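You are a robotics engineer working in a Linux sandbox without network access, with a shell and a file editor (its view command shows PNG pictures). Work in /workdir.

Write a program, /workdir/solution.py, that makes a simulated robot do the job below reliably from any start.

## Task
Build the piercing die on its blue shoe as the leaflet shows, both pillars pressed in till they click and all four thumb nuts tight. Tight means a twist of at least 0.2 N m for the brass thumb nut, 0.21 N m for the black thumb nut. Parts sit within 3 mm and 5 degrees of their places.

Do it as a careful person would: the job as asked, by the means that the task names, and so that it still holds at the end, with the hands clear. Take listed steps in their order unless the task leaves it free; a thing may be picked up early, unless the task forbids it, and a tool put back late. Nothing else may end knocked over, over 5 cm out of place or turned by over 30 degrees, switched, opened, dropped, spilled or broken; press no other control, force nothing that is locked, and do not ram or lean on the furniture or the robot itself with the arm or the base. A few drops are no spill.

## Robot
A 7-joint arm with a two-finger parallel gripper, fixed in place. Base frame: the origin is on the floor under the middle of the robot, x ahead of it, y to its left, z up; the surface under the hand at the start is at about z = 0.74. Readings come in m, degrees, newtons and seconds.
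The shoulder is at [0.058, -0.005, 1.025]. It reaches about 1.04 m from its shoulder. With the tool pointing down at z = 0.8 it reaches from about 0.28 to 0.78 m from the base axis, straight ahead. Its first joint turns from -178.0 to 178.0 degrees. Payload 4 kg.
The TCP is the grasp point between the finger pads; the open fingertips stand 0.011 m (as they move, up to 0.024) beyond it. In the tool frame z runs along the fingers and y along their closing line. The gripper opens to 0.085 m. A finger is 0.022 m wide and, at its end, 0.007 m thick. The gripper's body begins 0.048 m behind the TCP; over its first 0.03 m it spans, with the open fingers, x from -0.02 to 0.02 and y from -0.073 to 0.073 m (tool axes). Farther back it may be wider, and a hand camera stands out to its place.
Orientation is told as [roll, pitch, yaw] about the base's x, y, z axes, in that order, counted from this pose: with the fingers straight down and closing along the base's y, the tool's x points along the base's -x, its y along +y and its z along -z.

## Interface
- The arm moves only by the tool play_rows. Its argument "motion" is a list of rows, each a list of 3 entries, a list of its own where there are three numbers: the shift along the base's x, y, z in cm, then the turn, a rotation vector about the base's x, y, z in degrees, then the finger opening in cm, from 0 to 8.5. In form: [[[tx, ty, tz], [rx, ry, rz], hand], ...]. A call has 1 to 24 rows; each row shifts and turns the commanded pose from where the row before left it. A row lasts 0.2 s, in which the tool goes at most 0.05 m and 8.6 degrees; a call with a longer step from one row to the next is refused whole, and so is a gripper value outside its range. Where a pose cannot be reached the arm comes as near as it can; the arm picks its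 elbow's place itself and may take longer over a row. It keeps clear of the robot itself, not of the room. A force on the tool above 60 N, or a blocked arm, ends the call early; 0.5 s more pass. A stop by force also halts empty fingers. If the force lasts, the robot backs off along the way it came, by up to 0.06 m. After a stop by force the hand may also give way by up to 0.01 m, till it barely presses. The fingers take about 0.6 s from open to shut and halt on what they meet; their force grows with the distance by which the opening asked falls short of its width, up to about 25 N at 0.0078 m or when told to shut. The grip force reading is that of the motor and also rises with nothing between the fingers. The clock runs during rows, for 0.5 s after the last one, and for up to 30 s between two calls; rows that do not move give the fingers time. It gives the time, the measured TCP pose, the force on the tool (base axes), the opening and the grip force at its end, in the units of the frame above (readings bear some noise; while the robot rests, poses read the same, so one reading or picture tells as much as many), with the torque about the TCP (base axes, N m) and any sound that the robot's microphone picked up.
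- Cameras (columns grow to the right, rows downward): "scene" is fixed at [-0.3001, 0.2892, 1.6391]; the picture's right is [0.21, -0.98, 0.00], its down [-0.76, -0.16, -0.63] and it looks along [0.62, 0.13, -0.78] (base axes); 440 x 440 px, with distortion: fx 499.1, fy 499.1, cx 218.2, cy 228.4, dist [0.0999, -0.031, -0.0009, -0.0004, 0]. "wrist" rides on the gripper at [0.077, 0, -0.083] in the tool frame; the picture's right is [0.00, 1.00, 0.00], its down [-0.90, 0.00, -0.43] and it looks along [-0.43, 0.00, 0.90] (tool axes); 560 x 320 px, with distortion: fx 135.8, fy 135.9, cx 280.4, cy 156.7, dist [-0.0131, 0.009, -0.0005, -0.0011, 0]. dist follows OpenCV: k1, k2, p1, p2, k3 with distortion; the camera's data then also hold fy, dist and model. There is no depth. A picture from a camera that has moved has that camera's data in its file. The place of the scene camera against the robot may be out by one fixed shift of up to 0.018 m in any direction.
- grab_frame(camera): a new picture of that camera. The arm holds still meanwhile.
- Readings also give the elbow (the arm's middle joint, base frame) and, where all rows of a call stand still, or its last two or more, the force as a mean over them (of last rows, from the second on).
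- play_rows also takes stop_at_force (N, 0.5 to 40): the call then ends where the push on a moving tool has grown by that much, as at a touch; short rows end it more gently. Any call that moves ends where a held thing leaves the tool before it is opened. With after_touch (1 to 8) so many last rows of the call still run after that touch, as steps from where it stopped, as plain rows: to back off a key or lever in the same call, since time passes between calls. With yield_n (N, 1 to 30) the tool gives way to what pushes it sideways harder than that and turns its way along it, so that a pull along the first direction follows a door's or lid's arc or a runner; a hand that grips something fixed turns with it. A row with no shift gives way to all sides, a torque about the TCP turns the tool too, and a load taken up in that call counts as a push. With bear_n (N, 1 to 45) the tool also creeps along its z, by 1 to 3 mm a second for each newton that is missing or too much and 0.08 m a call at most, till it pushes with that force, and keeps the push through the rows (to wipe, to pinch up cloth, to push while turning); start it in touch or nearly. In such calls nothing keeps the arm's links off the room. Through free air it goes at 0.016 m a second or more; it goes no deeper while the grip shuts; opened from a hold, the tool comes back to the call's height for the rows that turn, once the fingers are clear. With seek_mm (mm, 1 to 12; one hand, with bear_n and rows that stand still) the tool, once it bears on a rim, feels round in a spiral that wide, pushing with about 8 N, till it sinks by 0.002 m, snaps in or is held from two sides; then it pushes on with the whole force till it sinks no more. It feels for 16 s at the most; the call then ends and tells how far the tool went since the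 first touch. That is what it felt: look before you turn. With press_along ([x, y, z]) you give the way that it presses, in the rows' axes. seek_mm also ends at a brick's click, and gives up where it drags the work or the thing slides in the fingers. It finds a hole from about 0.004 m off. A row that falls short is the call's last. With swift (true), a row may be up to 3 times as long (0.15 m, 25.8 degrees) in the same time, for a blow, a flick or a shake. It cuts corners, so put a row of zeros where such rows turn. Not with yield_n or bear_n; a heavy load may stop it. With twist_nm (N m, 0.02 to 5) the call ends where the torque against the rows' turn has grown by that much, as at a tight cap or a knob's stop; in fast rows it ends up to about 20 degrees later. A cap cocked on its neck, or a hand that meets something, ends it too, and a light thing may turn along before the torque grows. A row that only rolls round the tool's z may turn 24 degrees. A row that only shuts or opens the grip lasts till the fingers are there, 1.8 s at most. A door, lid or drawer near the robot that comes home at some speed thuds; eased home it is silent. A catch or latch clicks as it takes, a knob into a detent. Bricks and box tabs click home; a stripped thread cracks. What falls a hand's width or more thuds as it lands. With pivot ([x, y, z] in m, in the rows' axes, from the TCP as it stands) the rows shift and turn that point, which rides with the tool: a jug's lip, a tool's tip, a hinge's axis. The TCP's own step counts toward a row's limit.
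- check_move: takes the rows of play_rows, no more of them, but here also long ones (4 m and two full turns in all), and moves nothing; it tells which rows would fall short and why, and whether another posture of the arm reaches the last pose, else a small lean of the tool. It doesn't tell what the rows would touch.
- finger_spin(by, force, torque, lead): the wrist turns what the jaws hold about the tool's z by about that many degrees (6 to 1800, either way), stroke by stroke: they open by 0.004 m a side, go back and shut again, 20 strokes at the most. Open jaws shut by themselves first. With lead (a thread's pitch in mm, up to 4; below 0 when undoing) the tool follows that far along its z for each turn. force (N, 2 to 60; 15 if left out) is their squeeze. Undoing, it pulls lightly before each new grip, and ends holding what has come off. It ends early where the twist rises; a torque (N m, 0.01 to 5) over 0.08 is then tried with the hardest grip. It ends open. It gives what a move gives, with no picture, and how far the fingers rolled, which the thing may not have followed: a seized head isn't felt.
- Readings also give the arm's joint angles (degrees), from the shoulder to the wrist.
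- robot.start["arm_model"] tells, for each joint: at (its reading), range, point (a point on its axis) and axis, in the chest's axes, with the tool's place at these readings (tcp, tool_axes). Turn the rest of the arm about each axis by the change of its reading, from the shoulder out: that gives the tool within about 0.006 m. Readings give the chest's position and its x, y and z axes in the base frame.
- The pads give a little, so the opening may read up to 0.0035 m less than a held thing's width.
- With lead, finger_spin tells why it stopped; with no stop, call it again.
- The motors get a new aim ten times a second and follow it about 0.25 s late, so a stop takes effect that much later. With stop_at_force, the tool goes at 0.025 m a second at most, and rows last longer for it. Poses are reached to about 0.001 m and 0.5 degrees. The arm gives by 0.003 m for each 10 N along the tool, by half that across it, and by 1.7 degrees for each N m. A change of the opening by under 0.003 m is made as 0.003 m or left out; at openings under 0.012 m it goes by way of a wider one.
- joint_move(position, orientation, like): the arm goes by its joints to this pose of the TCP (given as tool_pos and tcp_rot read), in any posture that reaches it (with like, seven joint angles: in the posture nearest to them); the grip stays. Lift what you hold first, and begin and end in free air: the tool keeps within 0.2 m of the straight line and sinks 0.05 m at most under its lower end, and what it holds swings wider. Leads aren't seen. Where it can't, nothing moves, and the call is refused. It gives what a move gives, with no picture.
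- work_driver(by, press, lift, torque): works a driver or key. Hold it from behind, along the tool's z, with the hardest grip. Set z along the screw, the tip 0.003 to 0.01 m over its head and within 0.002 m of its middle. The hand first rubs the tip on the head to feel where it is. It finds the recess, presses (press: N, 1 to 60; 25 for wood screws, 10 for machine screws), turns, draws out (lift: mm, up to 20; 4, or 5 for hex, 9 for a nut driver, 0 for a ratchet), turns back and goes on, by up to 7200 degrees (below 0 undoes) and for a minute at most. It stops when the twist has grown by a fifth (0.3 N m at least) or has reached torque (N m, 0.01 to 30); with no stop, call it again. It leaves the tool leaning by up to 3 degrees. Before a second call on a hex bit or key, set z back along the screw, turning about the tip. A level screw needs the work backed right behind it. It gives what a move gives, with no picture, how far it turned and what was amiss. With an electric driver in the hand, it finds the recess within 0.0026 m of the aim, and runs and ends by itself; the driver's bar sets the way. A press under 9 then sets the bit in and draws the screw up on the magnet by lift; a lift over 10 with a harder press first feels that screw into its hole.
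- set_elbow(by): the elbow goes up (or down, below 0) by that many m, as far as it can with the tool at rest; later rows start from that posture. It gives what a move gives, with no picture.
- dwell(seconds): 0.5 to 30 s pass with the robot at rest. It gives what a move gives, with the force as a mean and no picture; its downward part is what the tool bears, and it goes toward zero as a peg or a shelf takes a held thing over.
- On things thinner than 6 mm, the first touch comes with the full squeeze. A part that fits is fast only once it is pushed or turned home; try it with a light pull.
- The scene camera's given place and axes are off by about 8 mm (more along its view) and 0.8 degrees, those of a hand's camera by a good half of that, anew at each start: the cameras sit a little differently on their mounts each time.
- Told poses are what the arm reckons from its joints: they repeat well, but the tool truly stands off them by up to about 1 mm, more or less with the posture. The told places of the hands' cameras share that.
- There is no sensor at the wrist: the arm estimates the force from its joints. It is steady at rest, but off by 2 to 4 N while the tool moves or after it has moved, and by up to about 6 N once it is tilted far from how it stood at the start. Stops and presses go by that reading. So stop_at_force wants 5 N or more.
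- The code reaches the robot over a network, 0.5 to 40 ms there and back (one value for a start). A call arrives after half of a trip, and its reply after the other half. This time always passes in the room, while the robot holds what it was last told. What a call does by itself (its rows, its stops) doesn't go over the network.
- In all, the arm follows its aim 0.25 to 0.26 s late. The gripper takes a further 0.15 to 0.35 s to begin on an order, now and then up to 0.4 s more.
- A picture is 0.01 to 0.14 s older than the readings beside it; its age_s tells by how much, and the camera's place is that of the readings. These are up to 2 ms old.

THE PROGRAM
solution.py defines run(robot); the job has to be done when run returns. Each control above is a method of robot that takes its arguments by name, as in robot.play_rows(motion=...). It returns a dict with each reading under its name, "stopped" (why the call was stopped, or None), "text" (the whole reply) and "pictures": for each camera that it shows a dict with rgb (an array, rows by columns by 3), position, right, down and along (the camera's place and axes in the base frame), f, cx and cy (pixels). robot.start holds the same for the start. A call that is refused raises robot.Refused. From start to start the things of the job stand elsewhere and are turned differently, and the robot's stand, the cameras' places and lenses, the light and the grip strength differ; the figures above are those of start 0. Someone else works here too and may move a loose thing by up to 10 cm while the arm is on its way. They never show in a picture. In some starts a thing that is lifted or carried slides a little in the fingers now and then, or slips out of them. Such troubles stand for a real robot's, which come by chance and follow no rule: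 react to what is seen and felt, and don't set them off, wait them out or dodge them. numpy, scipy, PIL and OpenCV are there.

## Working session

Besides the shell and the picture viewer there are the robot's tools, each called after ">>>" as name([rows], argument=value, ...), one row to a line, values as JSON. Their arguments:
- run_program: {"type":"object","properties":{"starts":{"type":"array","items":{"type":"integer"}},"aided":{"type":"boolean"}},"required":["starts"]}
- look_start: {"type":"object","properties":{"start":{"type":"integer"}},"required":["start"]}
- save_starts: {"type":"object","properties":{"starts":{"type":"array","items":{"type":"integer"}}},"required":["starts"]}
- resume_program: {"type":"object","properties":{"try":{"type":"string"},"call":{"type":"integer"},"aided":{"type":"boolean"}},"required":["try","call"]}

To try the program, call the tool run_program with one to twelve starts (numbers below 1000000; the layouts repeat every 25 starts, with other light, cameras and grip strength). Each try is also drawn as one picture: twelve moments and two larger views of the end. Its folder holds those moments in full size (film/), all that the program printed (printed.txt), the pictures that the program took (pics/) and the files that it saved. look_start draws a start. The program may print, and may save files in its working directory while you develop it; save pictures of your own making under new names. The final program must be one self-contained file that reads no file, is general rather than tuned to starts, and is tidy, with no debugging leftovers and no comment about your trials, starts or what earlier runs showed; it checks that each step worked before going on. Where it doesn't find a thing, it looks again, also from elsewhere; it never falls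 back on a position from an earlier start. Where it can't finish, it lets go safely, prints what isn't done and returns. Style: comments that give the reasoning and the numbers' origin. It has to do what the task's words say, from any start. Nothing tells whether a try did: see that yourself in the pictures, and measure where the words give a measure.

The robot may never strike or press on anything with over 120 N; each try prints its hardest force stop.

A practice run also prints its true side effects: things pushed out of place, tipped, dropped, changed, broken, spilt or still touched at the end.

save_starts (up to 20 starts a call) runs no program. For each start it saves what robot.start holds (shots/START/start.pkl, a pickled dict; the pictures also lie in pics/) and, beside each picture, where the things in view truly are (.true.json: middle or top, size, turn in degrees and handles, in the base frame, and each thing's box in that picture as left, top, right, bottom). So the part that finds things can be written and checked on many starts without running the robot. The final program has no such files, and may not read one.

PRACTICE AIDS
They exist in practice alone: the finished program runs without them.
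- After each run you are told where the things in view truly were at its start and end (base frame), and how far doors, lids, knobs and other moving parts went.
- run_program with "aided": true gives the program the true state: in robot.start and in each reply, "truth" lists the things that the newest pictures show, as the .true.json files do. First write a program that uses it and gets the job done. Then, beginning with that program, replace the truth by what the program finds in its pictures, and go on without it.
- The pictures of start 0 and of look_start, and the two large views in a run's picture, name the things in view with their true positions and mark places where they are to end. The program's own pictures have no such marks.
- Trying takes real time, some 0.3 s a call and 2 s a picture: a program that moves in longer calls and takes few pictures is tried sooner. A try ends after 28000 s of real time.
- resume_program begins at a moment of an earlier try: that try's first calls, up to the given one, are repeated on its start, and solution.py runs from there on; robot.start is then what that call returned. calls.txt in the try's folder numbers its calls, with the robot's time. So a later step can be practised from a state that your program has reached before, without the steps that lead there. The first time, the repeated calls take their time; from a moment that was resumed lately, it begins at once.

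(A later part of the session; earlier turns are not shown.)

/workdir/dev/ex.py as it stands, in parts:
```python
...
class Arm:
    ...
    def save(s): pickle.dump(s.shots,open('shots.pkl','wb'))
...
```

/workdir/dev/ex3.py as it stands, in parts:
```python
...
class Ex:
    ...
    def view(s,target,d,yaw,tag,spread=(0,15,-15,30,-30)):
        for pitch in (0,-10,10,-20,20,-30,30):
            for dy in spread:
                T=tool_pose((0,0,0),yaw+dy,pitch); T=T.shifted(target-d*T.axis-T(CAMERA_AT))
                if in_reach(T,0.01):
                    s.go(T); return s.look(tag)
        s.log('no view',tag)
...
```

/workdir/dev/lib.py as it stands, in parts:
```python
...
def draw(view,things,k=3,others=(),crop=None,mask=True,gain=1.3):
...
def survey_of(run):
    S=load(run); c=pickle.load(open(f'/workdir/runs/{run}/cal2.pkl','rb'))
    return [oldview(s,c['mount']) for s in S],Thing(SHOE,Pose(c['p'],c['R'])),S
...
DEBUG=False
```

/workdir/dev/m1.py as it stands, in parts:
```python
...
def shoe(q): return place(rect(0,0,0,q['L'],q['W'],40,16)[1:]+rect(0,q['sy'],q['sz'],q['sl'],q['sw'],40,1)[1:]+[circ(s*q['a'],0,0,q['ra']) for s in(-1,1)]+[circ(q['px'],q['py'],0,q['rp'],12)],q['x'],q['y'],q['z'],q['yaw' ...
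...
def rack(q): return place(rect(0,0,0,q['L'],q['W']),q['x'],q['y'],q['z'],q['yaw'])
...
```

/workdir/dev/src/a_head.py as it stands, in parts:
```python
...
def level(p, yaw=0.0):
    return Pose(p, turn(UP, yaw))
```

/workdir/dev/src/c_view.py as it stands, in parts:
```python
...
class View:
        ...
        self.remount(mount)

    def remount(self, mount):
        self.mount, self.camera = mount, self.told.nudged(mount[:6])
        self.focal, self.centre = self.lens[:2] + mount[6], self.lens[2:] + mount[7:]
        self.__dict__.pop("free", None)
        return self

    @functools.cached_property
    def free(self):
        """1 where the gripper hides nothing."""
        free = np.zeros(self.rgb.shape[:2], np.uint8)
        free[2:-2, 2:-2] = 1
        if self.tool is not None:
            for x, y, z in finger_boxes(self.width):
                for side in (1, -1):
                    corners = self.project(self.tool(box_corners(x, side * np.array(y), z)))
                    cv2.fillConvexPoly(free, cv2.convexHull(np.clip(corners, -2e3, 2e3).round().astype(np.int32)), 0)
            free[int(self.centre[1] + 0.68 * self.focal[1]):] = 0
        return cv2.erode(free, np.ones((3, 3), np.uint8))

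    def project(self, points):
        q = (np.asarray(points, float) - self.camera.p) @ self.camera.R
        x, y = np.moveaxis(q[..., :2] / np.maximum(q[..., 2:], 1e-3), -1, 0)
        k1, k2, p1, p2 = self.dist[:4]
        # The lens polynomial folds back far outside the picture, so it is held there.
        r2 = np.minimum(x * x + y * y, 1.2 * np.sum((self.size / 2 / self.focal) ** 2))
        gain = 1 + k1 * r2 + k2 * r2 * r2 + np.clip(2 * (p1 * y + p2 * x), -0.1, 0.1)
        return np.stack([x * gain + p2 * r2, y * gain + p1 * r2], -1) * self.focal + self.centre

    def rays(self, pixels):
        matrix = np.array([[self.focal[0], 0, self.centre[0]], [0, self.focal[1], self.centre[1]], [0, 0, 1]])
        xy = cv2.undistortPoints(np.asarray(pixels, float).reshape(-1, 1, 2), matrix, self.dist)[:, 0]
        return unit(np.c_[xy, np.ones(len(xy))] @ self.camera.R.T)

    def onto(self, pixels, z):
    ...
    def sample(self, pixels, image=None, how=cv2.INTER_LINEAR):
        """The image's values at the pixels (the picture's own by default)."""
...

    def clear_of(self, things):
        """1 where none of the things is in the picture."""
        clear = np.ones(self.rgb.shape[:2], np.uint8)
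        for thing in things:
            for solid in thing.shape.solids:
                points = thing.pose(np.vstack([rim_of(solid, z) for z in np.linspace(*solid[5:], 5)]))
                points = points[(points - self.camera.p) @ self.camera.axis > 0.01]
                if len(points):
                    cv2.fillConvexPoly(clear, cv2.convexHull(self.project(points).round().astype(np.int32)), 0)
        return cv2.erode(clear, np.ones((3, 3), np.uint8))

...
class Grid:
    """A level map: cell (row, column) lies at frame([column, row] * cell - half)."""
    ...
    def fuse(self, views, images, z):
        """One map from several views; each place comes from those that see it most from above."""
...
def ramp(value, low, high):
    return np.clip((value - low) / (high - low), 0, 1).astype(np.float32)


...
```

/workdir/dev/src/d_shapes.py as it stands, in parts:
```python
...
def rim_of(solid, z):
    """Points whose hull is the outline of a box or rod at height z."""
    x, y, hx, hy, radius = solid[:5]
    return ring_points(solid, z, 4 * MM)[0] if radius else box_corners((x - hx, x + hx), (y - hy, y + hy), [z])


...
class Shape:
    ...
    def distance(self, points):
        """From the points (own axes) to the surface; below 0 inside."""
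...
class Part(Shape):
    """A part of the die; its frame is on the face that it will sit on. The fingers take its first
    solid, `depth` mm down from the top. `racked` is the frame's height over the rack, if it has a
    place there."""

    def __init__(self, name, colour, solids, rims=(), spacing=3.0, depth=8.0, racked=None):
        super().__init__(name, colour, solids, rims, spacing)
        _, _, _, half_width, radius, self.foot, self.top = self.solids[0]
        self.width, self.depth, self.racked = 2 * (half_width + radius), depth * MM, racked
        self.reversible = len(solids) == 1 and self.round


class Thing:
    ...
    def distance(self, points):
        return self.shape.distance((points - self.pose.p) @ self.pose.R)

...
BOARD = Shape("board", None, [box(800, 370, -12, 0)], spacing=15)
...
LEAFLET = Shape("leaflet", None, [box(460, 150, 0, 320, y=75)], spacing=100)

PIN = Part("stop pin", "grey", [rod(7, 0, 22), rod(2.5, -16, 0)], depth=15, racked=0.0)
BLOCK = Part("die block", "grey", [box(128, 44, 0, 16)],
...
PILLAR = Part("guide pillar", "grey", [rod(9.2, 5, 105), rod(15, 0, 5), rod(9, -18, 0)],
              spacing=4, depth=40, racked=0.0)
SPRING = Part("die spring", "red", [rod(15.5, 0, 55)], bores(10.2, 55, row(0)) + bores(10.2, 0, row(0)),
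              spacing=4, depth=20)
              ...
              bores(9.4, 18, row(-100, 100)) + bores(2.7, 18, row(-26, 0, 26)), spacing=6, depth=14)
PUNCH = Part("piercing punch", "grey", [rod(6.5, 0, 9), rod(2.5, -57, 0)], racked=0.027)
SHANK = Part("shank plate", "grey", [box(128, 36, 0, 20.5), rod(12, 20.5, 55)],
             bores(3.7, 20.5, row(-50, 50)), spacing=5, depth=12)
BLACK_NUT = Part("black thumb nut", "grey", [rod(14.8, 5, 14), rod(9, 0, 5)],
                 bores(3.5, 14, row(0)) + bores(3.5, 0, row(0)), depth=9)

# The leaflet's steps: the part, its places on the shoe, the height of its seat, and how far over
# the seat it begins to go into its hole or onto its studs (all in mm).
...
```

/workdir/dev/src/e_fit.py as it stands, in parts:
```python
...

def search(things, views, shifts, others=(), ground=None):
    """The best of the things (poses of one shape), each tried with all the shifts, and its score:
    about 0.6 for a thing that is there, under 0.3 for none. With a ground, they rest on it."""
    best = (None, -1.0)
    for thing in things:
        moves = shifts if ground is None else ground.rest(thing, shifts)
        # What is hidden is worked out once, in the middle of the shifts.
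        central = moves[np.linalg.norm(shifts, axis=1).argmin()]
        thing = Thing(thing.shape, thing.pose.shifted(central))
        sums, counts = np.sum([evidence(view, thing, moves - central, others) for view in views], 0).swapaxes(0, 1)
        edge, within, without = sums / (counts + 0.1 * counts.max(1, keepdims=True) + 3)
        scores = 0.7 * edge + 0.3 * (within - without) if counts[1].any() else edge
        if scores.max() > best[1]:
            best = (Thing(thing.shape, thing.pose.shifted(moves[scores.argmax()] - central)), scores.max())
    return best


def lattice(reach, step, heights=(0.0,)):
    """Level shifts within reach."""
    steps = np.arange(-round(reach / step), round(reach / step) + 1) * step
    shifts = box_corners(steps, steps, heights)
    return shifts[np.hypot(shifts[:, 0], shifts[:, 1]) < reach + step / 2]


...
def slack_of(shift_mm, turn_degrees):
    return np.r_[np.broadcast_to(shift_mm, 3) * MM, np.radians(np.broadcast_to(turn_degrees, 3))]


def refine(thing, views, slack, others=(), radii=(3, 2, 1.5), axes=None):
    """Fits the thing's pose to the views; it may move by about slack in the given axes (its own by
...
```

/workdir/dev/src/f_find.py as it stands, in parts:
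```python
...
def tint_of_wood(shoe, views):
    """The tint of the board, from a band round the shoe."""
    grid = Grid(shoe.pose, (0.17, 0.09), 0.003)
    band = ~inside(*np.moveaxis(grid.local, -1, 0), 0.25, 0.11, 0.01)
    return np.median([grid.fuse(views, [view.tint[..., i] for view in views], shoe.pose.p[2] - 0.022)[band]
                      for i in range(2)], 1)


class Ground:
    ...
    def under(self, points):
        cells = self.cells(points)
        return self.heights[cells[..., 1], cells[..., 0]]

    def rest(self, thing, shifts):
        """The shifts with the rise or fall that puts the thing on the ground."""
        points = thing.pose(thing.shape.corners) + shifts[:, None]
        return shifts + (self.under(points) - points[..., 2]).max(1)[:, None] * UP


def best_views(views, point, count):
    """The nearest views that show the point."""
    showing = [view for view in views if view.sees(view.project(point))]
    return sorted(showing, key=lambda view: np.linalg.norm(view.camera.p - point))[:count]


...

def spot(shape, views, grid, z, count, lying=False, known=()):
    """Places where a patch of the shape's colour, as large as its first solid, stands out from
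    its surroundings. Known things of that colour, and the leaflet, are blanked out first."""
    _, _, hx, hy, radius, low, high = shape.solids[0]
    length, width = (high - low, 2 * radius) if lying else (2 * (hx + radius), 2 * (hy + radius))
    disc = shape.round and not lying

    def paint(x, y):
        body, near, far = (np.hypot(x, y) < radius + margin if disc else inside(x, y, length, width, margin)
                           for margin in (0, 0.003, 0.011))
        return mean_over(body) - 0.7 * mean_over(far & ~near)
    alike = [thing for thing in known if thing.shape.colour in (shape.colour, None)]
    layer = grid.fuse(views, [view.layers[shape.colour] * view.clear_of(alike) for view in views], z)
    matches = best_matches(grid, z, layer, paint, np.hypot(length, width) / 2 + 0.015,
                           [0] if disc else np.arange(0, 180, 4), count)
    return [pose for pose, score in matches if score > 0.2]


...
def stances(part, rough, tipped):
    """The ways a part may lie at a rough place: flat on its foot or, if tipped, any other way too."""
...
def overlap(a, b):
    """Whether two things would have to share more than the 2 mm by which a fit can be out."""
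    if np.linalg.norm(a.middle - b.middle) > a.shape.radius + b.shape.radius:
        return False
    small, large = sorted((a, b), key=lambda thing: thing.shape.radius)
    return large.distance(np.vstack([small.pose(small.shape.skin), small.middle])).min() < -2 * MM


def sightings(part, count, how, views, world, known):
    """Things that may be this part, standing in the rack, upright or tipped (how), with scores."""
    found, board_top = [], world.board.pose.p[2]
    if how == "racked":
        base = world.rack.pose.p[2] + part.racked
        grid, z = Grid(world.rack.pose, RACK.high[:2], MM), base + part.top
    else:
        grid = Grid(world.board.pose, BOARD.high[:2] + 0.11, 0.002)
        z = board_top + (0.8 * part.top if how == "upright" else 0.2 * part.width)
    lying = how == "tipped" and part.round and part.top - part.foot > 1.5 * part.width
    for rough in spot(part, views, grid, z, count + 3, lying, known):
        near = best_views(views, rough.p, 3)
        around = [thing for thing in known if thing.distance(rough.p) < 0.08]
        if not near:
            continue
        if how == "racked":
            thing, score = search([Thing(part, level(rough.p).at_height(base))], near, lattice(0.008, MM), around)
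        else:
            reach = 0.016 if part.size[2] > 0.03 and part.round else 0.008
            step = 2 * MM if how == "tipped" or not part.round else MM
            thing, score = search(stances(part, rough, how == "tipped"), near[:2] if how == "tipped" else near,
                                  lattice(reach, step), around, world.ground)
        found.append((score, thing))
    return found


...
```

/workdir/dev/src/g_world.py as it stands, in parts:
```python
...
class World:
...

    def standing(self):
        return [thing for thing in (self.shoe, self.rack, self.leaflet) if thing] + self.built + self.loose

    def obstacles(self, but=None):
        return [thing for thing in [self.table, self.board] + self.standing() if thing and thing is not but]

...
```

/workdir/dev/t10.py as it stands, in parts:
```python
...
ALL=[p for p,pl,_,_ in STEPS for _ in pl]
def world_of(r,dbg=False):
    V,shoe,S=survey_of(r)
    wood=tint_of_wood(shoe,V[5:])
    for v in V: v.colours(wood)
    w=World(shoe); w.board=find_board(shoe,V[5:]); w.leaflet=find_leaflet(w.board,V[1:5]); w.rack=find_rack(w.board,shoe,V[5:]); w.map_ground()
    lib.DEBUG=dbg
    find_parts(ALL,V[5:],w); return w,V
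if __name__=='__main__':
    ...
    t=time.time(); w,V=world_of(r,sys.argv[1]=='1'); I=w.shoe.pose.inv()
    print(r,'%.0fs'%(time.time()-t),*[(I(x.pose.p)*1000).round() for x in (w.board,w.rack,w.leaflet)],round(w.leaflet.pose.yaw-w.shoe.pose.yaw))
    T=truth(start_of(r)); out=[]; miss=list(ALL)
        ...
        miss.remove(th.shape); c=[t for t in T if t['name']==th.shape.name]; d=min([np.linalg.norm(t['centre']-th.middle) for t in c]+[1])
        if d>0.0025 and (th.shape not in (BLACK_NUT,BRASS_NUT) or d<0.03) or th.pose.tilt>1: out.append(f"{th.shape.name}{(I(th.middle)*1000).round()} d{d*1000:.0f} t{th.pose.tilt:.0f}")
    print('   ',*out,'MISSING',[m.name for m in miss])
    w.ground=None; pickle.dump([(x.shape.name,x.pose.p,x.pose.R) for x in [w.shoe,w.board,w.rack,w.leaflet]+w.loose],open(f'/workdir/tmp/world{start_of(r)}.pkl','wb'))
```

View /workdir/tmp/m.png

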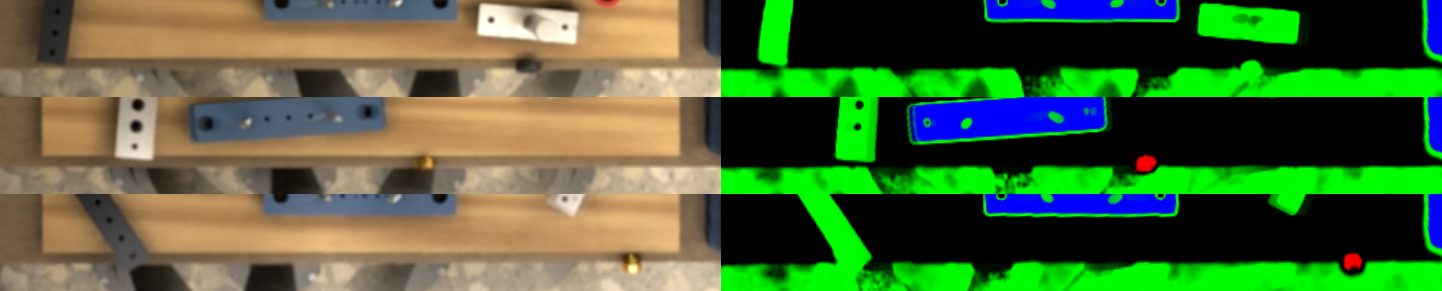

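```bash
cd /workdir/dev; python3 - <<'E'
p='src/c_view.py'; s=open(p).read()
i=s.index("    @functools.cached_property\n    def tint"); j=s.index("    def clear_of")
s=s[:i]+'''    @functools.cached_property
    def tint(self):
        """log(red / green) and log(green / blue), which are the same in light and shade, and log(green)."""
        logs = np.log(cv2.GaussianBlur(self.rgb, (0, 0), 0.7) + 8)
        return np.dstack([logs[..., :2] - logs[..., 1:], logs[..., 1]])

    def colours(self, wood):
        """Tells the materials apart by their tint against that of the board, which takes out the
        camera's colour cast. The two ratios differ from the board's by about: table -0.06 -0.11,
        rack 0.07 0.03, steel -0.18 -0.3, black -0.21 -0.39, blue -0.4 -0.57, brass 0 0.3, red 0.7 -0.2."""
        red, yellow, light = np.moveaxis(self.tint - wood, -1, 0)
        pale = -(red + yellow)
        blue = ramp(pale, 0.72, 0.85)
        grey = ramp(pale, 0.28, 0.4) * (1 - blue)
        self.layers = {"red": ramp(red, 0.25, 0.45), "brass": ramp(yellow - 0.5 * red, 0.08, 0.22), "blue": blue,
                       "grey": grey, "black": grey * ramp(-light, 0.15, 0.4), "board": ramp(-pale, -0.12, -0.06),
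                       "rack": ramp(red, 0.02, 0.06) * ramp(-red, -0.3, -0.2)}
        return self

'''+s[j:]
open(p,'w').write(s)
p='src/d_shapes.py'; s=open(p).read()
s=s.replace('Part("black thumb nut", "grey"','Part("black thumb nut", "black"')
s=s.replace('''solid, `depth` mm down from the top. `racked` is the frame's height over the rack, if it has a
    place there."""''','''solid, `depth` mm down from the top."""''')
s=s.replace(", depth=8.0, racked=None):",", depth=8.0):").replace("self.width, self.depth, self.racked = 2 * (half_width + radius), depth * MM, racked","self.width, self.depth = 2 * (half_width + radius), depth * MM")
s=s.replace("        self.reversible = len(solids) == 1 and self.round\n","        self.reversible = len(solids) == 1 and self.round\n        self.stands = self.low[2] == 0  # those with a shaft need a hole to stand in\n")
s=s.replace(", depth=15, racked=0.0)",", depth=15)").replace(""",
              spacing=4, depth=40, racked=0.0)""",", spacing=4, depth=40)").replace(", racked=0.027)",")")
s=s.replace('''# The leaflet's steps''','''# The rack's holes, and how high a part's frame stands over the rack when it is in its hole (mm).
RACK_PLACES = [(PIN, (72.5, 32.5, 0)), (PILLAR, (7.5, 32.5, 0)), (PILLAR, (-62.5, 32.5, 0)),
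               (PUNCH, (52.5, -37.5, 27)), (PUNCH, (-7.5, -37.5, 27)), (PUNCH, (-67.5, -37.5, 27))]

# The leaflet's steps''')
open(p,'w').write(s)
p='src/f_find.py'; s=open(p).read()
s=s.replace("for i in range(2)], 1)","for i in range(3)], 1)")
s=s.replace('''    alike = [thing for thing in known if thing.shape.colour in (shape.colour, None)]
    layer = grid.fuse(views, [view.layers[shape.colour] * view.clear_of(alike) for view in views], z)
''','''    alike = [thing for thing in known if alike_in_colour(thing.shape, shape) or thing.shape is LEAFLET]
    layer = grid.fuse(views, [view.layers[shape.colour] * view.clear_of(alike) for view in views], z)
    # Cloths and the floor make patches far wider than the shape.
    wide = cv2.getStructuringElement(cv2.MORPH_ELLIPSE, (2 * int((width / 2 + 0.015) / grid.cell) + 1,) * 2)
    layer -= cv2.morphologyEx(layer, cv2.MORPH_OPEN, wide)
''')
s=s.replace('''def spot(shape''','''def alike_in_colour(a, b):
    return a.colour == b.colour or {a.colour, b.colour} == {"grey", "black"}


def spot(shape''')
i=s.index("def sightings(")
s=s[:i]+'''def in_the_rack(world, views):
    """The parts that stand in the rack's holes, with scores. The rack may face either way."""
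    def tried(rack):
        for part, place in RACK_PLACES:
            thing = Thing(part, rack @ level(np.array(place) * MM))
            yield search([thing], best_views(views, thing.middle, 3), lattice(0.003, MM), coloured=False)
    return max((list(tried(world.rack.pose @ level((0, 0, 0), yaw))) for yaw in (0, 180)),
               key=lambda found: sum(score for _, score in found))


def on_the_ground(part, count, tipped, world, views):
    """Things that may be this part, with scores."""
    known = world.standing() + world.phantoms
    grid = Grid(world.board.pose, BOARD.high[:2] + world.margin, 0.002)
    z = world.board.pose.p[2] + (0.2 * part.width if tipped else 0.8 * part.top)
    long = part.round and part.size[2] > 0.03
    for rough in spot(part, views, grid, z, count + 3, tipped and long and part.top > 0.03, known):
        near = best_views(views, rough.p, 2 if tipped else 3)
        if near:
            shifts = lattice(0.016 if long else 0.008, MM if part.round and not tipped else 2 * MM)
            yield search(stances(part, rough, tipped), near, shifts, world.near(rough.p), world.ground)


def find_parts(wanted, world, views):
    """Looks for the wanted parts (a list, with repeats). Those that clearly stand in their usual
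    way join the world's loose things; other likely ones are returned, the likeliest first. Plates
    go first, so that their holes are not taken for nuts."""
    wanted, doubtful = list(wanted), []

    def sift(found, least, accepted):
        for thing, score in sorted(found, key=lambda entry: -entry[1]):
            if DEBUG and score>0.3 and thing.shape in wanted and not any(overlap(thing, other) for other in world.loose+doubtful): print(least, thing.shape.name, round(score, 2), (world.shoe.pose.inv()(thing.middle) * 1000).round(), round(thing.pose.tilt))
            taken = world.loose + world.built + world.phantoms + doubtful
            if score > least and thing.shape in wanted and not any(overlap(thing, other) for other in taken):
                accepted.append(thing)
                if accepted is world.loose:
                    wanted.remove(thing.shape)

    def all_of(kind, tipped):
        return [found for part in dict.fromkeys(wanted) if part.round == kind and (tipped or part.stands)
                for found in on_the_ground(part, wanted.count(part), tipped, world, views)]

    sift(in_the_rack(world, views), 0.33, world.loose)
    for kind in (False, True):
        sift(all_of(kind, False), 0.52 if kind else 0.46, world.loose)
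        sift(all_of(kind, True), 0.33, doubtful)
    return doubtful


def identify(parts, rough, world, views):
    """Which of the parts lies at about the rough thing's place, and how, from close views: the
    thing, and the share of its edges that show."""
    around = world.near(rough.middle)
    centre = rough.pose(UP * (rough.shape.foot + rough.shape.top) / 2)
    best = (None, -1.0)
    for part in parts:
        guesses = stances(part, level(centre, rough.pose.yaw), True)
        shifts = lattice(0.012 if part.size.max() > 0.03 else 0.006, 2 * MM)
        found = sorted((search([guess], views, shifts, around, world.ground) for guess in guesses),
                       key=lambda entry: -entry[1])
        for thing, _ in found[:4]:
            thing.pose, _ = refine(thing, views, slack_of(2, (8, 8, 0) if part.round else 4), around)
            score = search([thing], views, np.zeros((1, 3)), around)[1]
            if score > best[1]:
                best = (thing, score)
    return best
'''
open(p,'w').write(s)
p='src/e_fit.py'; s=open(p).read()
s=s.replace("def search(things, views, shifts, others=(), ground=None):","def search(things, views, shifts, others=(), ground=None, coloured=True):")
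s=s.replace("if counts[1].any() else edge","if coloured and counts[1].any() else edge")
s=s.replace('''With a ground, they rest on it."""
    best = (None, -1.0)
    for thing in things:''','''With a ground, they rest on it."""
    best = (things[0], -1.0)
    for thing in things if views else ():''')
open(p,'w').write(s)
p='src/g_world.py'; s=open(p).read()
s=s.replace('''
    def standing(self):''','''        self.margin = 0.07  # how far off the board parts are looked for

    def standing(self):''')
s=s.replace('''    def obstacles(self''','''    def near(self, point, but=None):
        return [thing for thing in self.standing() if thing is not but and thing.distance(point) < 0.1]

    def obstacles(self''')
open(p,'w').write(s)
p='t10.py'; s=open(p).read()
s=s.replace("find_parts(ALL,V[5:],w); return w,V","w.doubt=find_parts(ALL,w,V[5:]); return w,V")
s=s.replace("'MISSING',[m.name for m in miss])","'MISSING',[m.name for m in miss],'DOUBT',*[f'{t.shape.name}{(I(t.middle)*1000).round()}t{t.pose.tilt:.0f}' for t in w.doubt])")
s=s.replace("w.leaflet]+w.loose]","w.leaflet]+w.loose+w.doubt[:len(miss)]]").replace("d>0.0025","d>0.0035").replace(",*[(I(x.pose.p)*1000).round() for x in (w.board,w.rack,w.leaflet)],round(w.leaflet.pose.yaw-w.shoe.pose.yaw))",",end='')")
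open(p,'w').write(s)
E
python3 t10.py 1 015_start12 | grep "^0.33";  python3 t10.py 0
```

```text
0.33 stop pin 0.52 [-199.   81.   11.] 0
0.33 guide pillar 0.36 [-265.   80.   51.] 0
0.33 piercing punch 0.32 [-217.    9.   11.] 0
0.33 guide pillar 0.31 [-335.   80.   51.] 0
0.33 piercing punch 0.3 [-279.    8.   11.] 0
0.33 die button 0.51 [ 220. -170.  -14.] 0
0.33 piercing punch 0.43 [445. 184. -25.] 78
0.33 guide pillar 0.32 [384. 181.  27.] 0
0.33 piercing punch 0.32 [ 69. -36.  10.] 78
0.33 die button 0.31 [-107.  -46.   10.] 75
0.33 piercing punch 0.31 [383. 204. -21.] 102
0.33 piercing punch 0.31 [-337.   83.   41.] 0
014_start0 12s    MISSING ['piercing punch', 'black thumb nut'] DOUBT black thumb nut[363. 148. -23.]t30 piercing punch[503. 199. -25.]t78
015_start1 27s    MISSING ['guide pillar', 'piercing punch', 'piercing punch', 'piercing punch'] DOUBT piercing punch[ 71. -36.  10.]t78
015_start2 33s    MISSING ['stripper plate', 'guide pillar', 'die spring', 'piercing punch', 'piercing punch'] DOUBT stripper plate[-406.    4.  -10.]t18 die spring[273. 182. -19.]t90 piercing punch[ 70. -37.  10.]t78
015_start3 24s    MISSING ['die button', 'guide pillar', 'piercing punch', 'piercing punch', 'piercing punch'] DOUBT die button[ 148. -162.  -12.]t15 piercing punch[507. 200. -25.]t78
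015_start4 9s    MISSING ['piercing punch', 'piercing punch'] DOUBT piercing punch[471. 217. -21.]t102
015_start30 13s    MISSING ['die button', 'brass thumb nut', 'piercing punch', 'piercing punch'] DOUBT brass thumb nut[333. 146. -24.]t45 die button[243. 152. -26.]t90 piercing punch[474. 217. -21.]t102
015_start6 16s    MISSING ['die spring', 'piercing punch', 'shank plate'] DOUBT shank plate[-221. -262.   -2.]t18 die spring[278. 174. -19.]t90 piercing punch[ 63. -37.   9.]t78
015_start7 9s    MISSING ['piercing punch'] DOUBT piercing punch[504. 199. -25.]t78
014_start8 14s    MISSING ['die button', 'brass thumb nut', 'piercing punch', 'piercing punch', 'piercing punch'] DOUBT die button[  78. -244.  -23.]t75 die button[302. 146. -26.]t90 piercing punch[ 13. -37.  10.]t78 piercing punch[476. 218. -21.]t102
015_start9 31s    MISSING ['die button', 'die button', 'brass thumb nut', 'guide pillar', 'piercing punch', 'piercing punch', 'piercing punch'] DOUBT die button[ 338. -244.  -23.]t60 die button[ 200. -112.  -12.]t15 die button[ 366. -116.  -14.]t0
015_start10 14s    MISSING ['piercing punch', 'piercing punch', 'piercing punch', 'black thumb nut'] DOUBT black thumb nut[ 209. -242.  -20.]t60 piercing punch[504. 198. -25.]t78 piercing punch[ 19. -36.  10.]t78
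015_start11 10s    brass thumb nut[352. 149. -27.] d5 t0 MISSING ['die button', 'piercing punch'] DOUBT die button[142. -80. -14.]t0 piercing punch[469. 217. -21.]t102
015_start12 26s    MISSING ['die button', 'guide pillar', 'piercing punch', 'piercing punch', 'piercing punch'] DOUBT die button[ 220. -170.  -14.]t0 piercing punch[445. 184. -25.]t78
```

```bash
cd /workdir/dev; python3 - <<'E'
from t10 import *
ims=[]
for r in ('015_start12','015_start9','015_start1'):
    V,shoe,S=survey_of(r); R=shoe.pose@level((-.2725,.0475,.008))
    th=[Thing(p,R@level(np.array(pl)*MM)) for p,pl in RACK_PLACES]
    for v in best_views(V[5:],R.p,2):
        ims.append(draw(v,[],3,crop=(R.p+[0,0,0.04],65),mask=False))
    ims.append(draw(v,th,3,crop=(R.p+[0,0,0.04],65),mask=False))
save(grid(ims,3))
E
```

```text
(no output)
```

View /workdir/tmp/m.png

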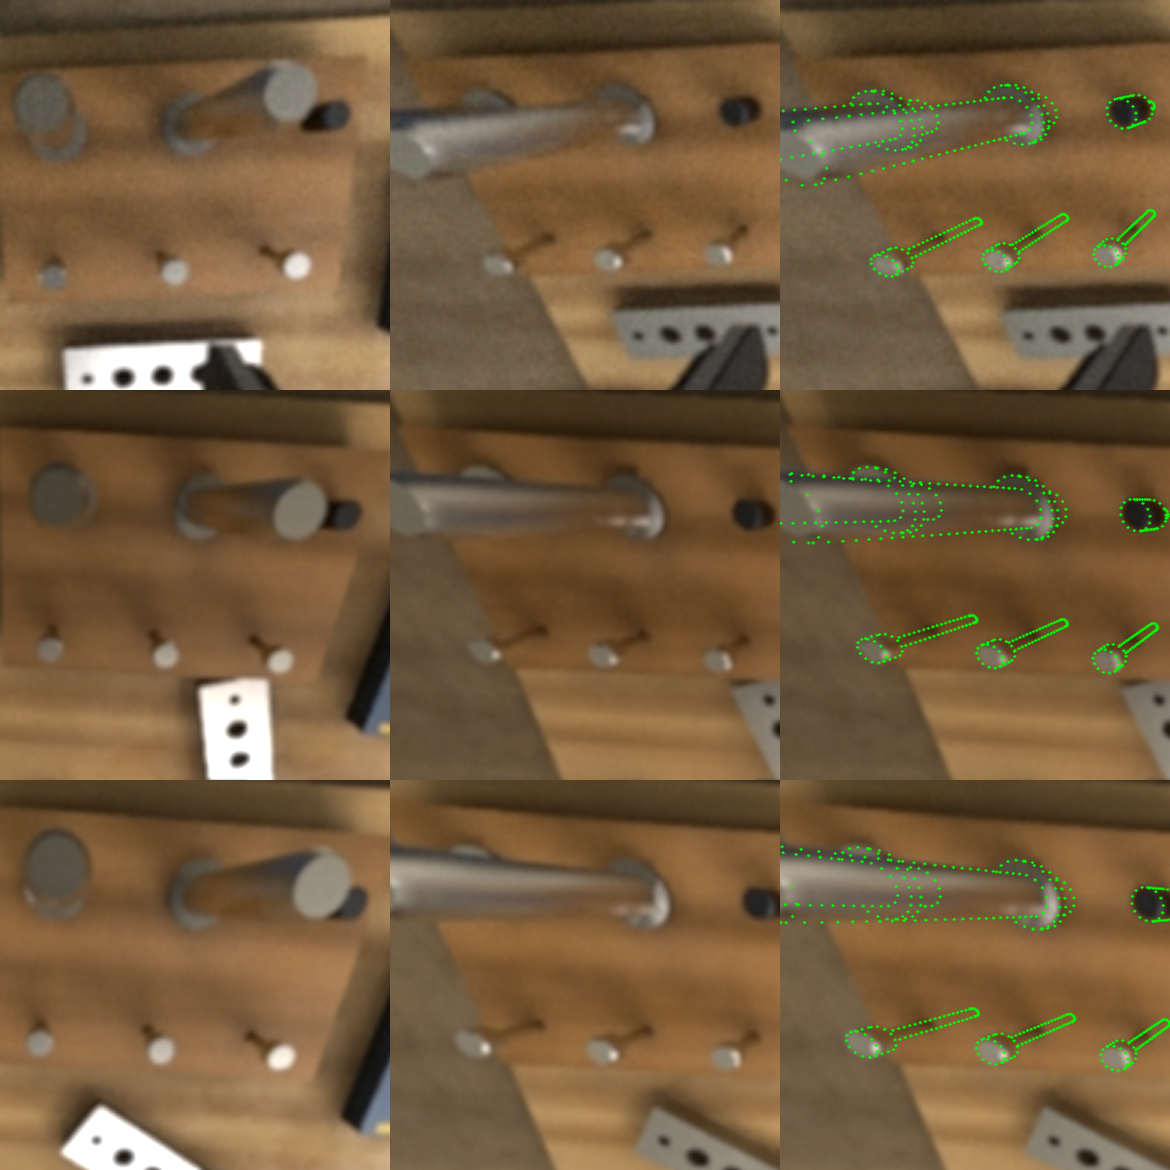

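```bash
cd /workdir/dev; python3 - <<'E'
p='src/f_find.py'; s=open(p).read()
i=s.index("def in_the_rack("); j=s.index("def on_the_ground")
s=s[:i]+'''def top_shows(thing, views):
    """The share of a steel rod's top face that looks grey. Its flanks only mirror the wood."""
    face = thing.pose(rim_of(thing.shape.solids[0] * [1, 1, 1, 1, 0.5, 1, 1], thing.shape.top))
    shares = [view.sample(view.project(face), view.layers["grey"]).mean() for view in views]
    return np.mean(shares) if shares else 0.0


def in_the_rack(world, views):
    """The parts that may stand in the rack's holes, with scores. The rack may face either way."""
    def tried(rack):
        things = [Thing(part, rack @ level(np.array(place) * MM)) for part, place in RACK_PLACES]
        return [(thing, top_shows(thing, best_views(views, thing.middle, 2))) for thing in things]
    return max((tried(world.rack.pose @ level((0, 0, 0), yaw)) for yaw in (0, 180)),
               key=lambda found: sum(score for _, score in found))


'''+s[j:]
s=s.replace('''    sift(in_the_rack(world, views), 0.33, world.loose)
    for kind in (False, True):
        sift(all_of(kind, False), 0.52 if kind else 0.46, world.loose)
''','''    sift(in_the_rack(world, views), 0.4, world.loose)
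    for kind in (False, True):
        sift([found for found in all_of(kind, False) if world.ground.bears(found[0])], 0.47 if kind else 0.42, world.loose)
''')
s=s.replace('''    def rest(self, thing''','''    def bears(self, thing):
        """Whether an upright thing is well supported: a round one has no step near it, and a plate
        has the ground close under the middle half of its length."""
        shape = thing.shape
        foot = rim_of(shape.solids[0], 0) * (1.25 if shape.round else 0.5)
        return np.abs(self.under(thing.pose(foot)) - thing.pose.p[2]).max() < 2 * MM

    def rest(self, thing''')
open(p,'w').write(s)
p='src/e_fit.py'; s=open(p).read()
s=s.replace(", coloured=True):","):").replace("if coloured and counts","if counts")
open(p,'w').write(s)
E
python3 t10.py 1 015_start6 | grep -v "punch \|nut\|button";  python3 t10.py 0
```

```text
0.4 guide pillar 0.99 [-265.   81.   51.] 0
0.4 stop pin 0.91 [-200.   81.   11.] 0
0.4 guide pillar 0.57 [-335.   81.   51.] 0
0.42 die block 0.64 [-214.  -51.  -14.] 0
0.33 stripper plate 0.57 [-398.    7.  -15.] 0
0.47 die spring 0.64 [361. -51.   6.] 0
0.33 die spring 0.6 [278. 174. -19.] 90
015_start6 13s    MISSING ['stripper plate', 'die spring', 'shank plate'] DOUBT stripper plate[-398.    7.  -15.]t0 die spring[278. 174. -19.]t90
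014_start0 14s    MISSING ['die spring', 'black thumb nut'] DOUBT die spring[119. 120.   6.]t0 black thumb nut[363. 148. -23.]t30
015_start1 7s    MISSING ['black thumb nut'] DOUBT black thumb nut[166. 129. -15.]t0
015_start2 14s    MISSING ['stripper plate', 'brass thumb nut', 'die spring'] DOUBT stripper plate[-406.    4.  -10.]t18 brass thumb nut[110. 126. -15.]t0 die spring[273. 182. -19.]t90 brass thumb nut[-102.  -46.   13.]t60
015_start3 6s    MISSING ['die button'] DOUBT die button[ 84. 134. -14.]t0
015_start4 7s    MISSING ['brass thumb nut', 'black thumb nut'] DOUBT black thumb nut[220. 130. -15.]t0 brass thumb nut[ 289. -232.  -13.]t15
015_start30 8s    MISSING ['die button', 'brass thumb nut'] DOUBT brass thumb nut[333. 146. -24.]t45 die button[243. 152. -26.]t90
015_start6 14s    MISSING ['stripper plate', 'die spring', 'shank plate'] DOUBT stripper plate[-398.    7.  -15.]t0 die spring[278. 174. -19.]t90
015_start7 14s    MISSING ['stripper plate', 'die spring', 'black thumb nut'] DOUBT stripper plate[-210. -218.  -16.]t0 die spring[359. 133.   5.]t0 black thumb nut[  79. -228.  -15.]t0 black thumb nut[362. 188. -19.]t75
014_start8 14s    MISSING ['die button', 'stripper plate', 'brass thumb nut', 'die spring'] DOUBT stripper plate[-398.  -76.  -16.]t0 die spring[202. 126.   5.]t0 die button[  78. -244.  -23.]t75 die button[302. 146. -26.]t90
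015_start9 13s    MISSING ['brass thumb nut', 'die spring'] DOUBT die spring[ 12. 126.   6.]t0 brass thumb nut[ 339. -247.  -24.]t30 brass thumb nut[ 85. -50.  14.]t105
015_start10 7s    MISSING ['black thumb nut'] DOUBT black thumb nut[ 209. -242.  -20.]t60
015_start11 5s    MISSING ['brass thumb nut'] DOUBT brass thumb nut[350. 145. -22.]t15
015_start12 9s    MISSING ['brass thumb nut', 'black thumb nut'] DOUBT black thumb nut[246. 123. -15.]t0 brass thumb nut[-128. -231.  -15.]t0
```

```bash
cd /workdir/dev; python3 - <<'E'
from t10 import *
ims=[]
for r in ('015_start6','015_start2','015_start7','014_start8'):
    V,shoe,S=survey_of(r)
    g=Grid(shoe.pose@level((0,-0.04,0)),(0.48,0.25),0.0014)
    z=shoe.pose.p[2]-0.01
    ims.append(np.dstack([g.fuse(V[5:],[v.rgb[...,i] for v in V[5:]],z) for i in range(3)])[::-1]*1.3)
save(grid([np.clip(i,0,255).astype('u1') for i in ims],2))
E
```

```text
(no output)
```

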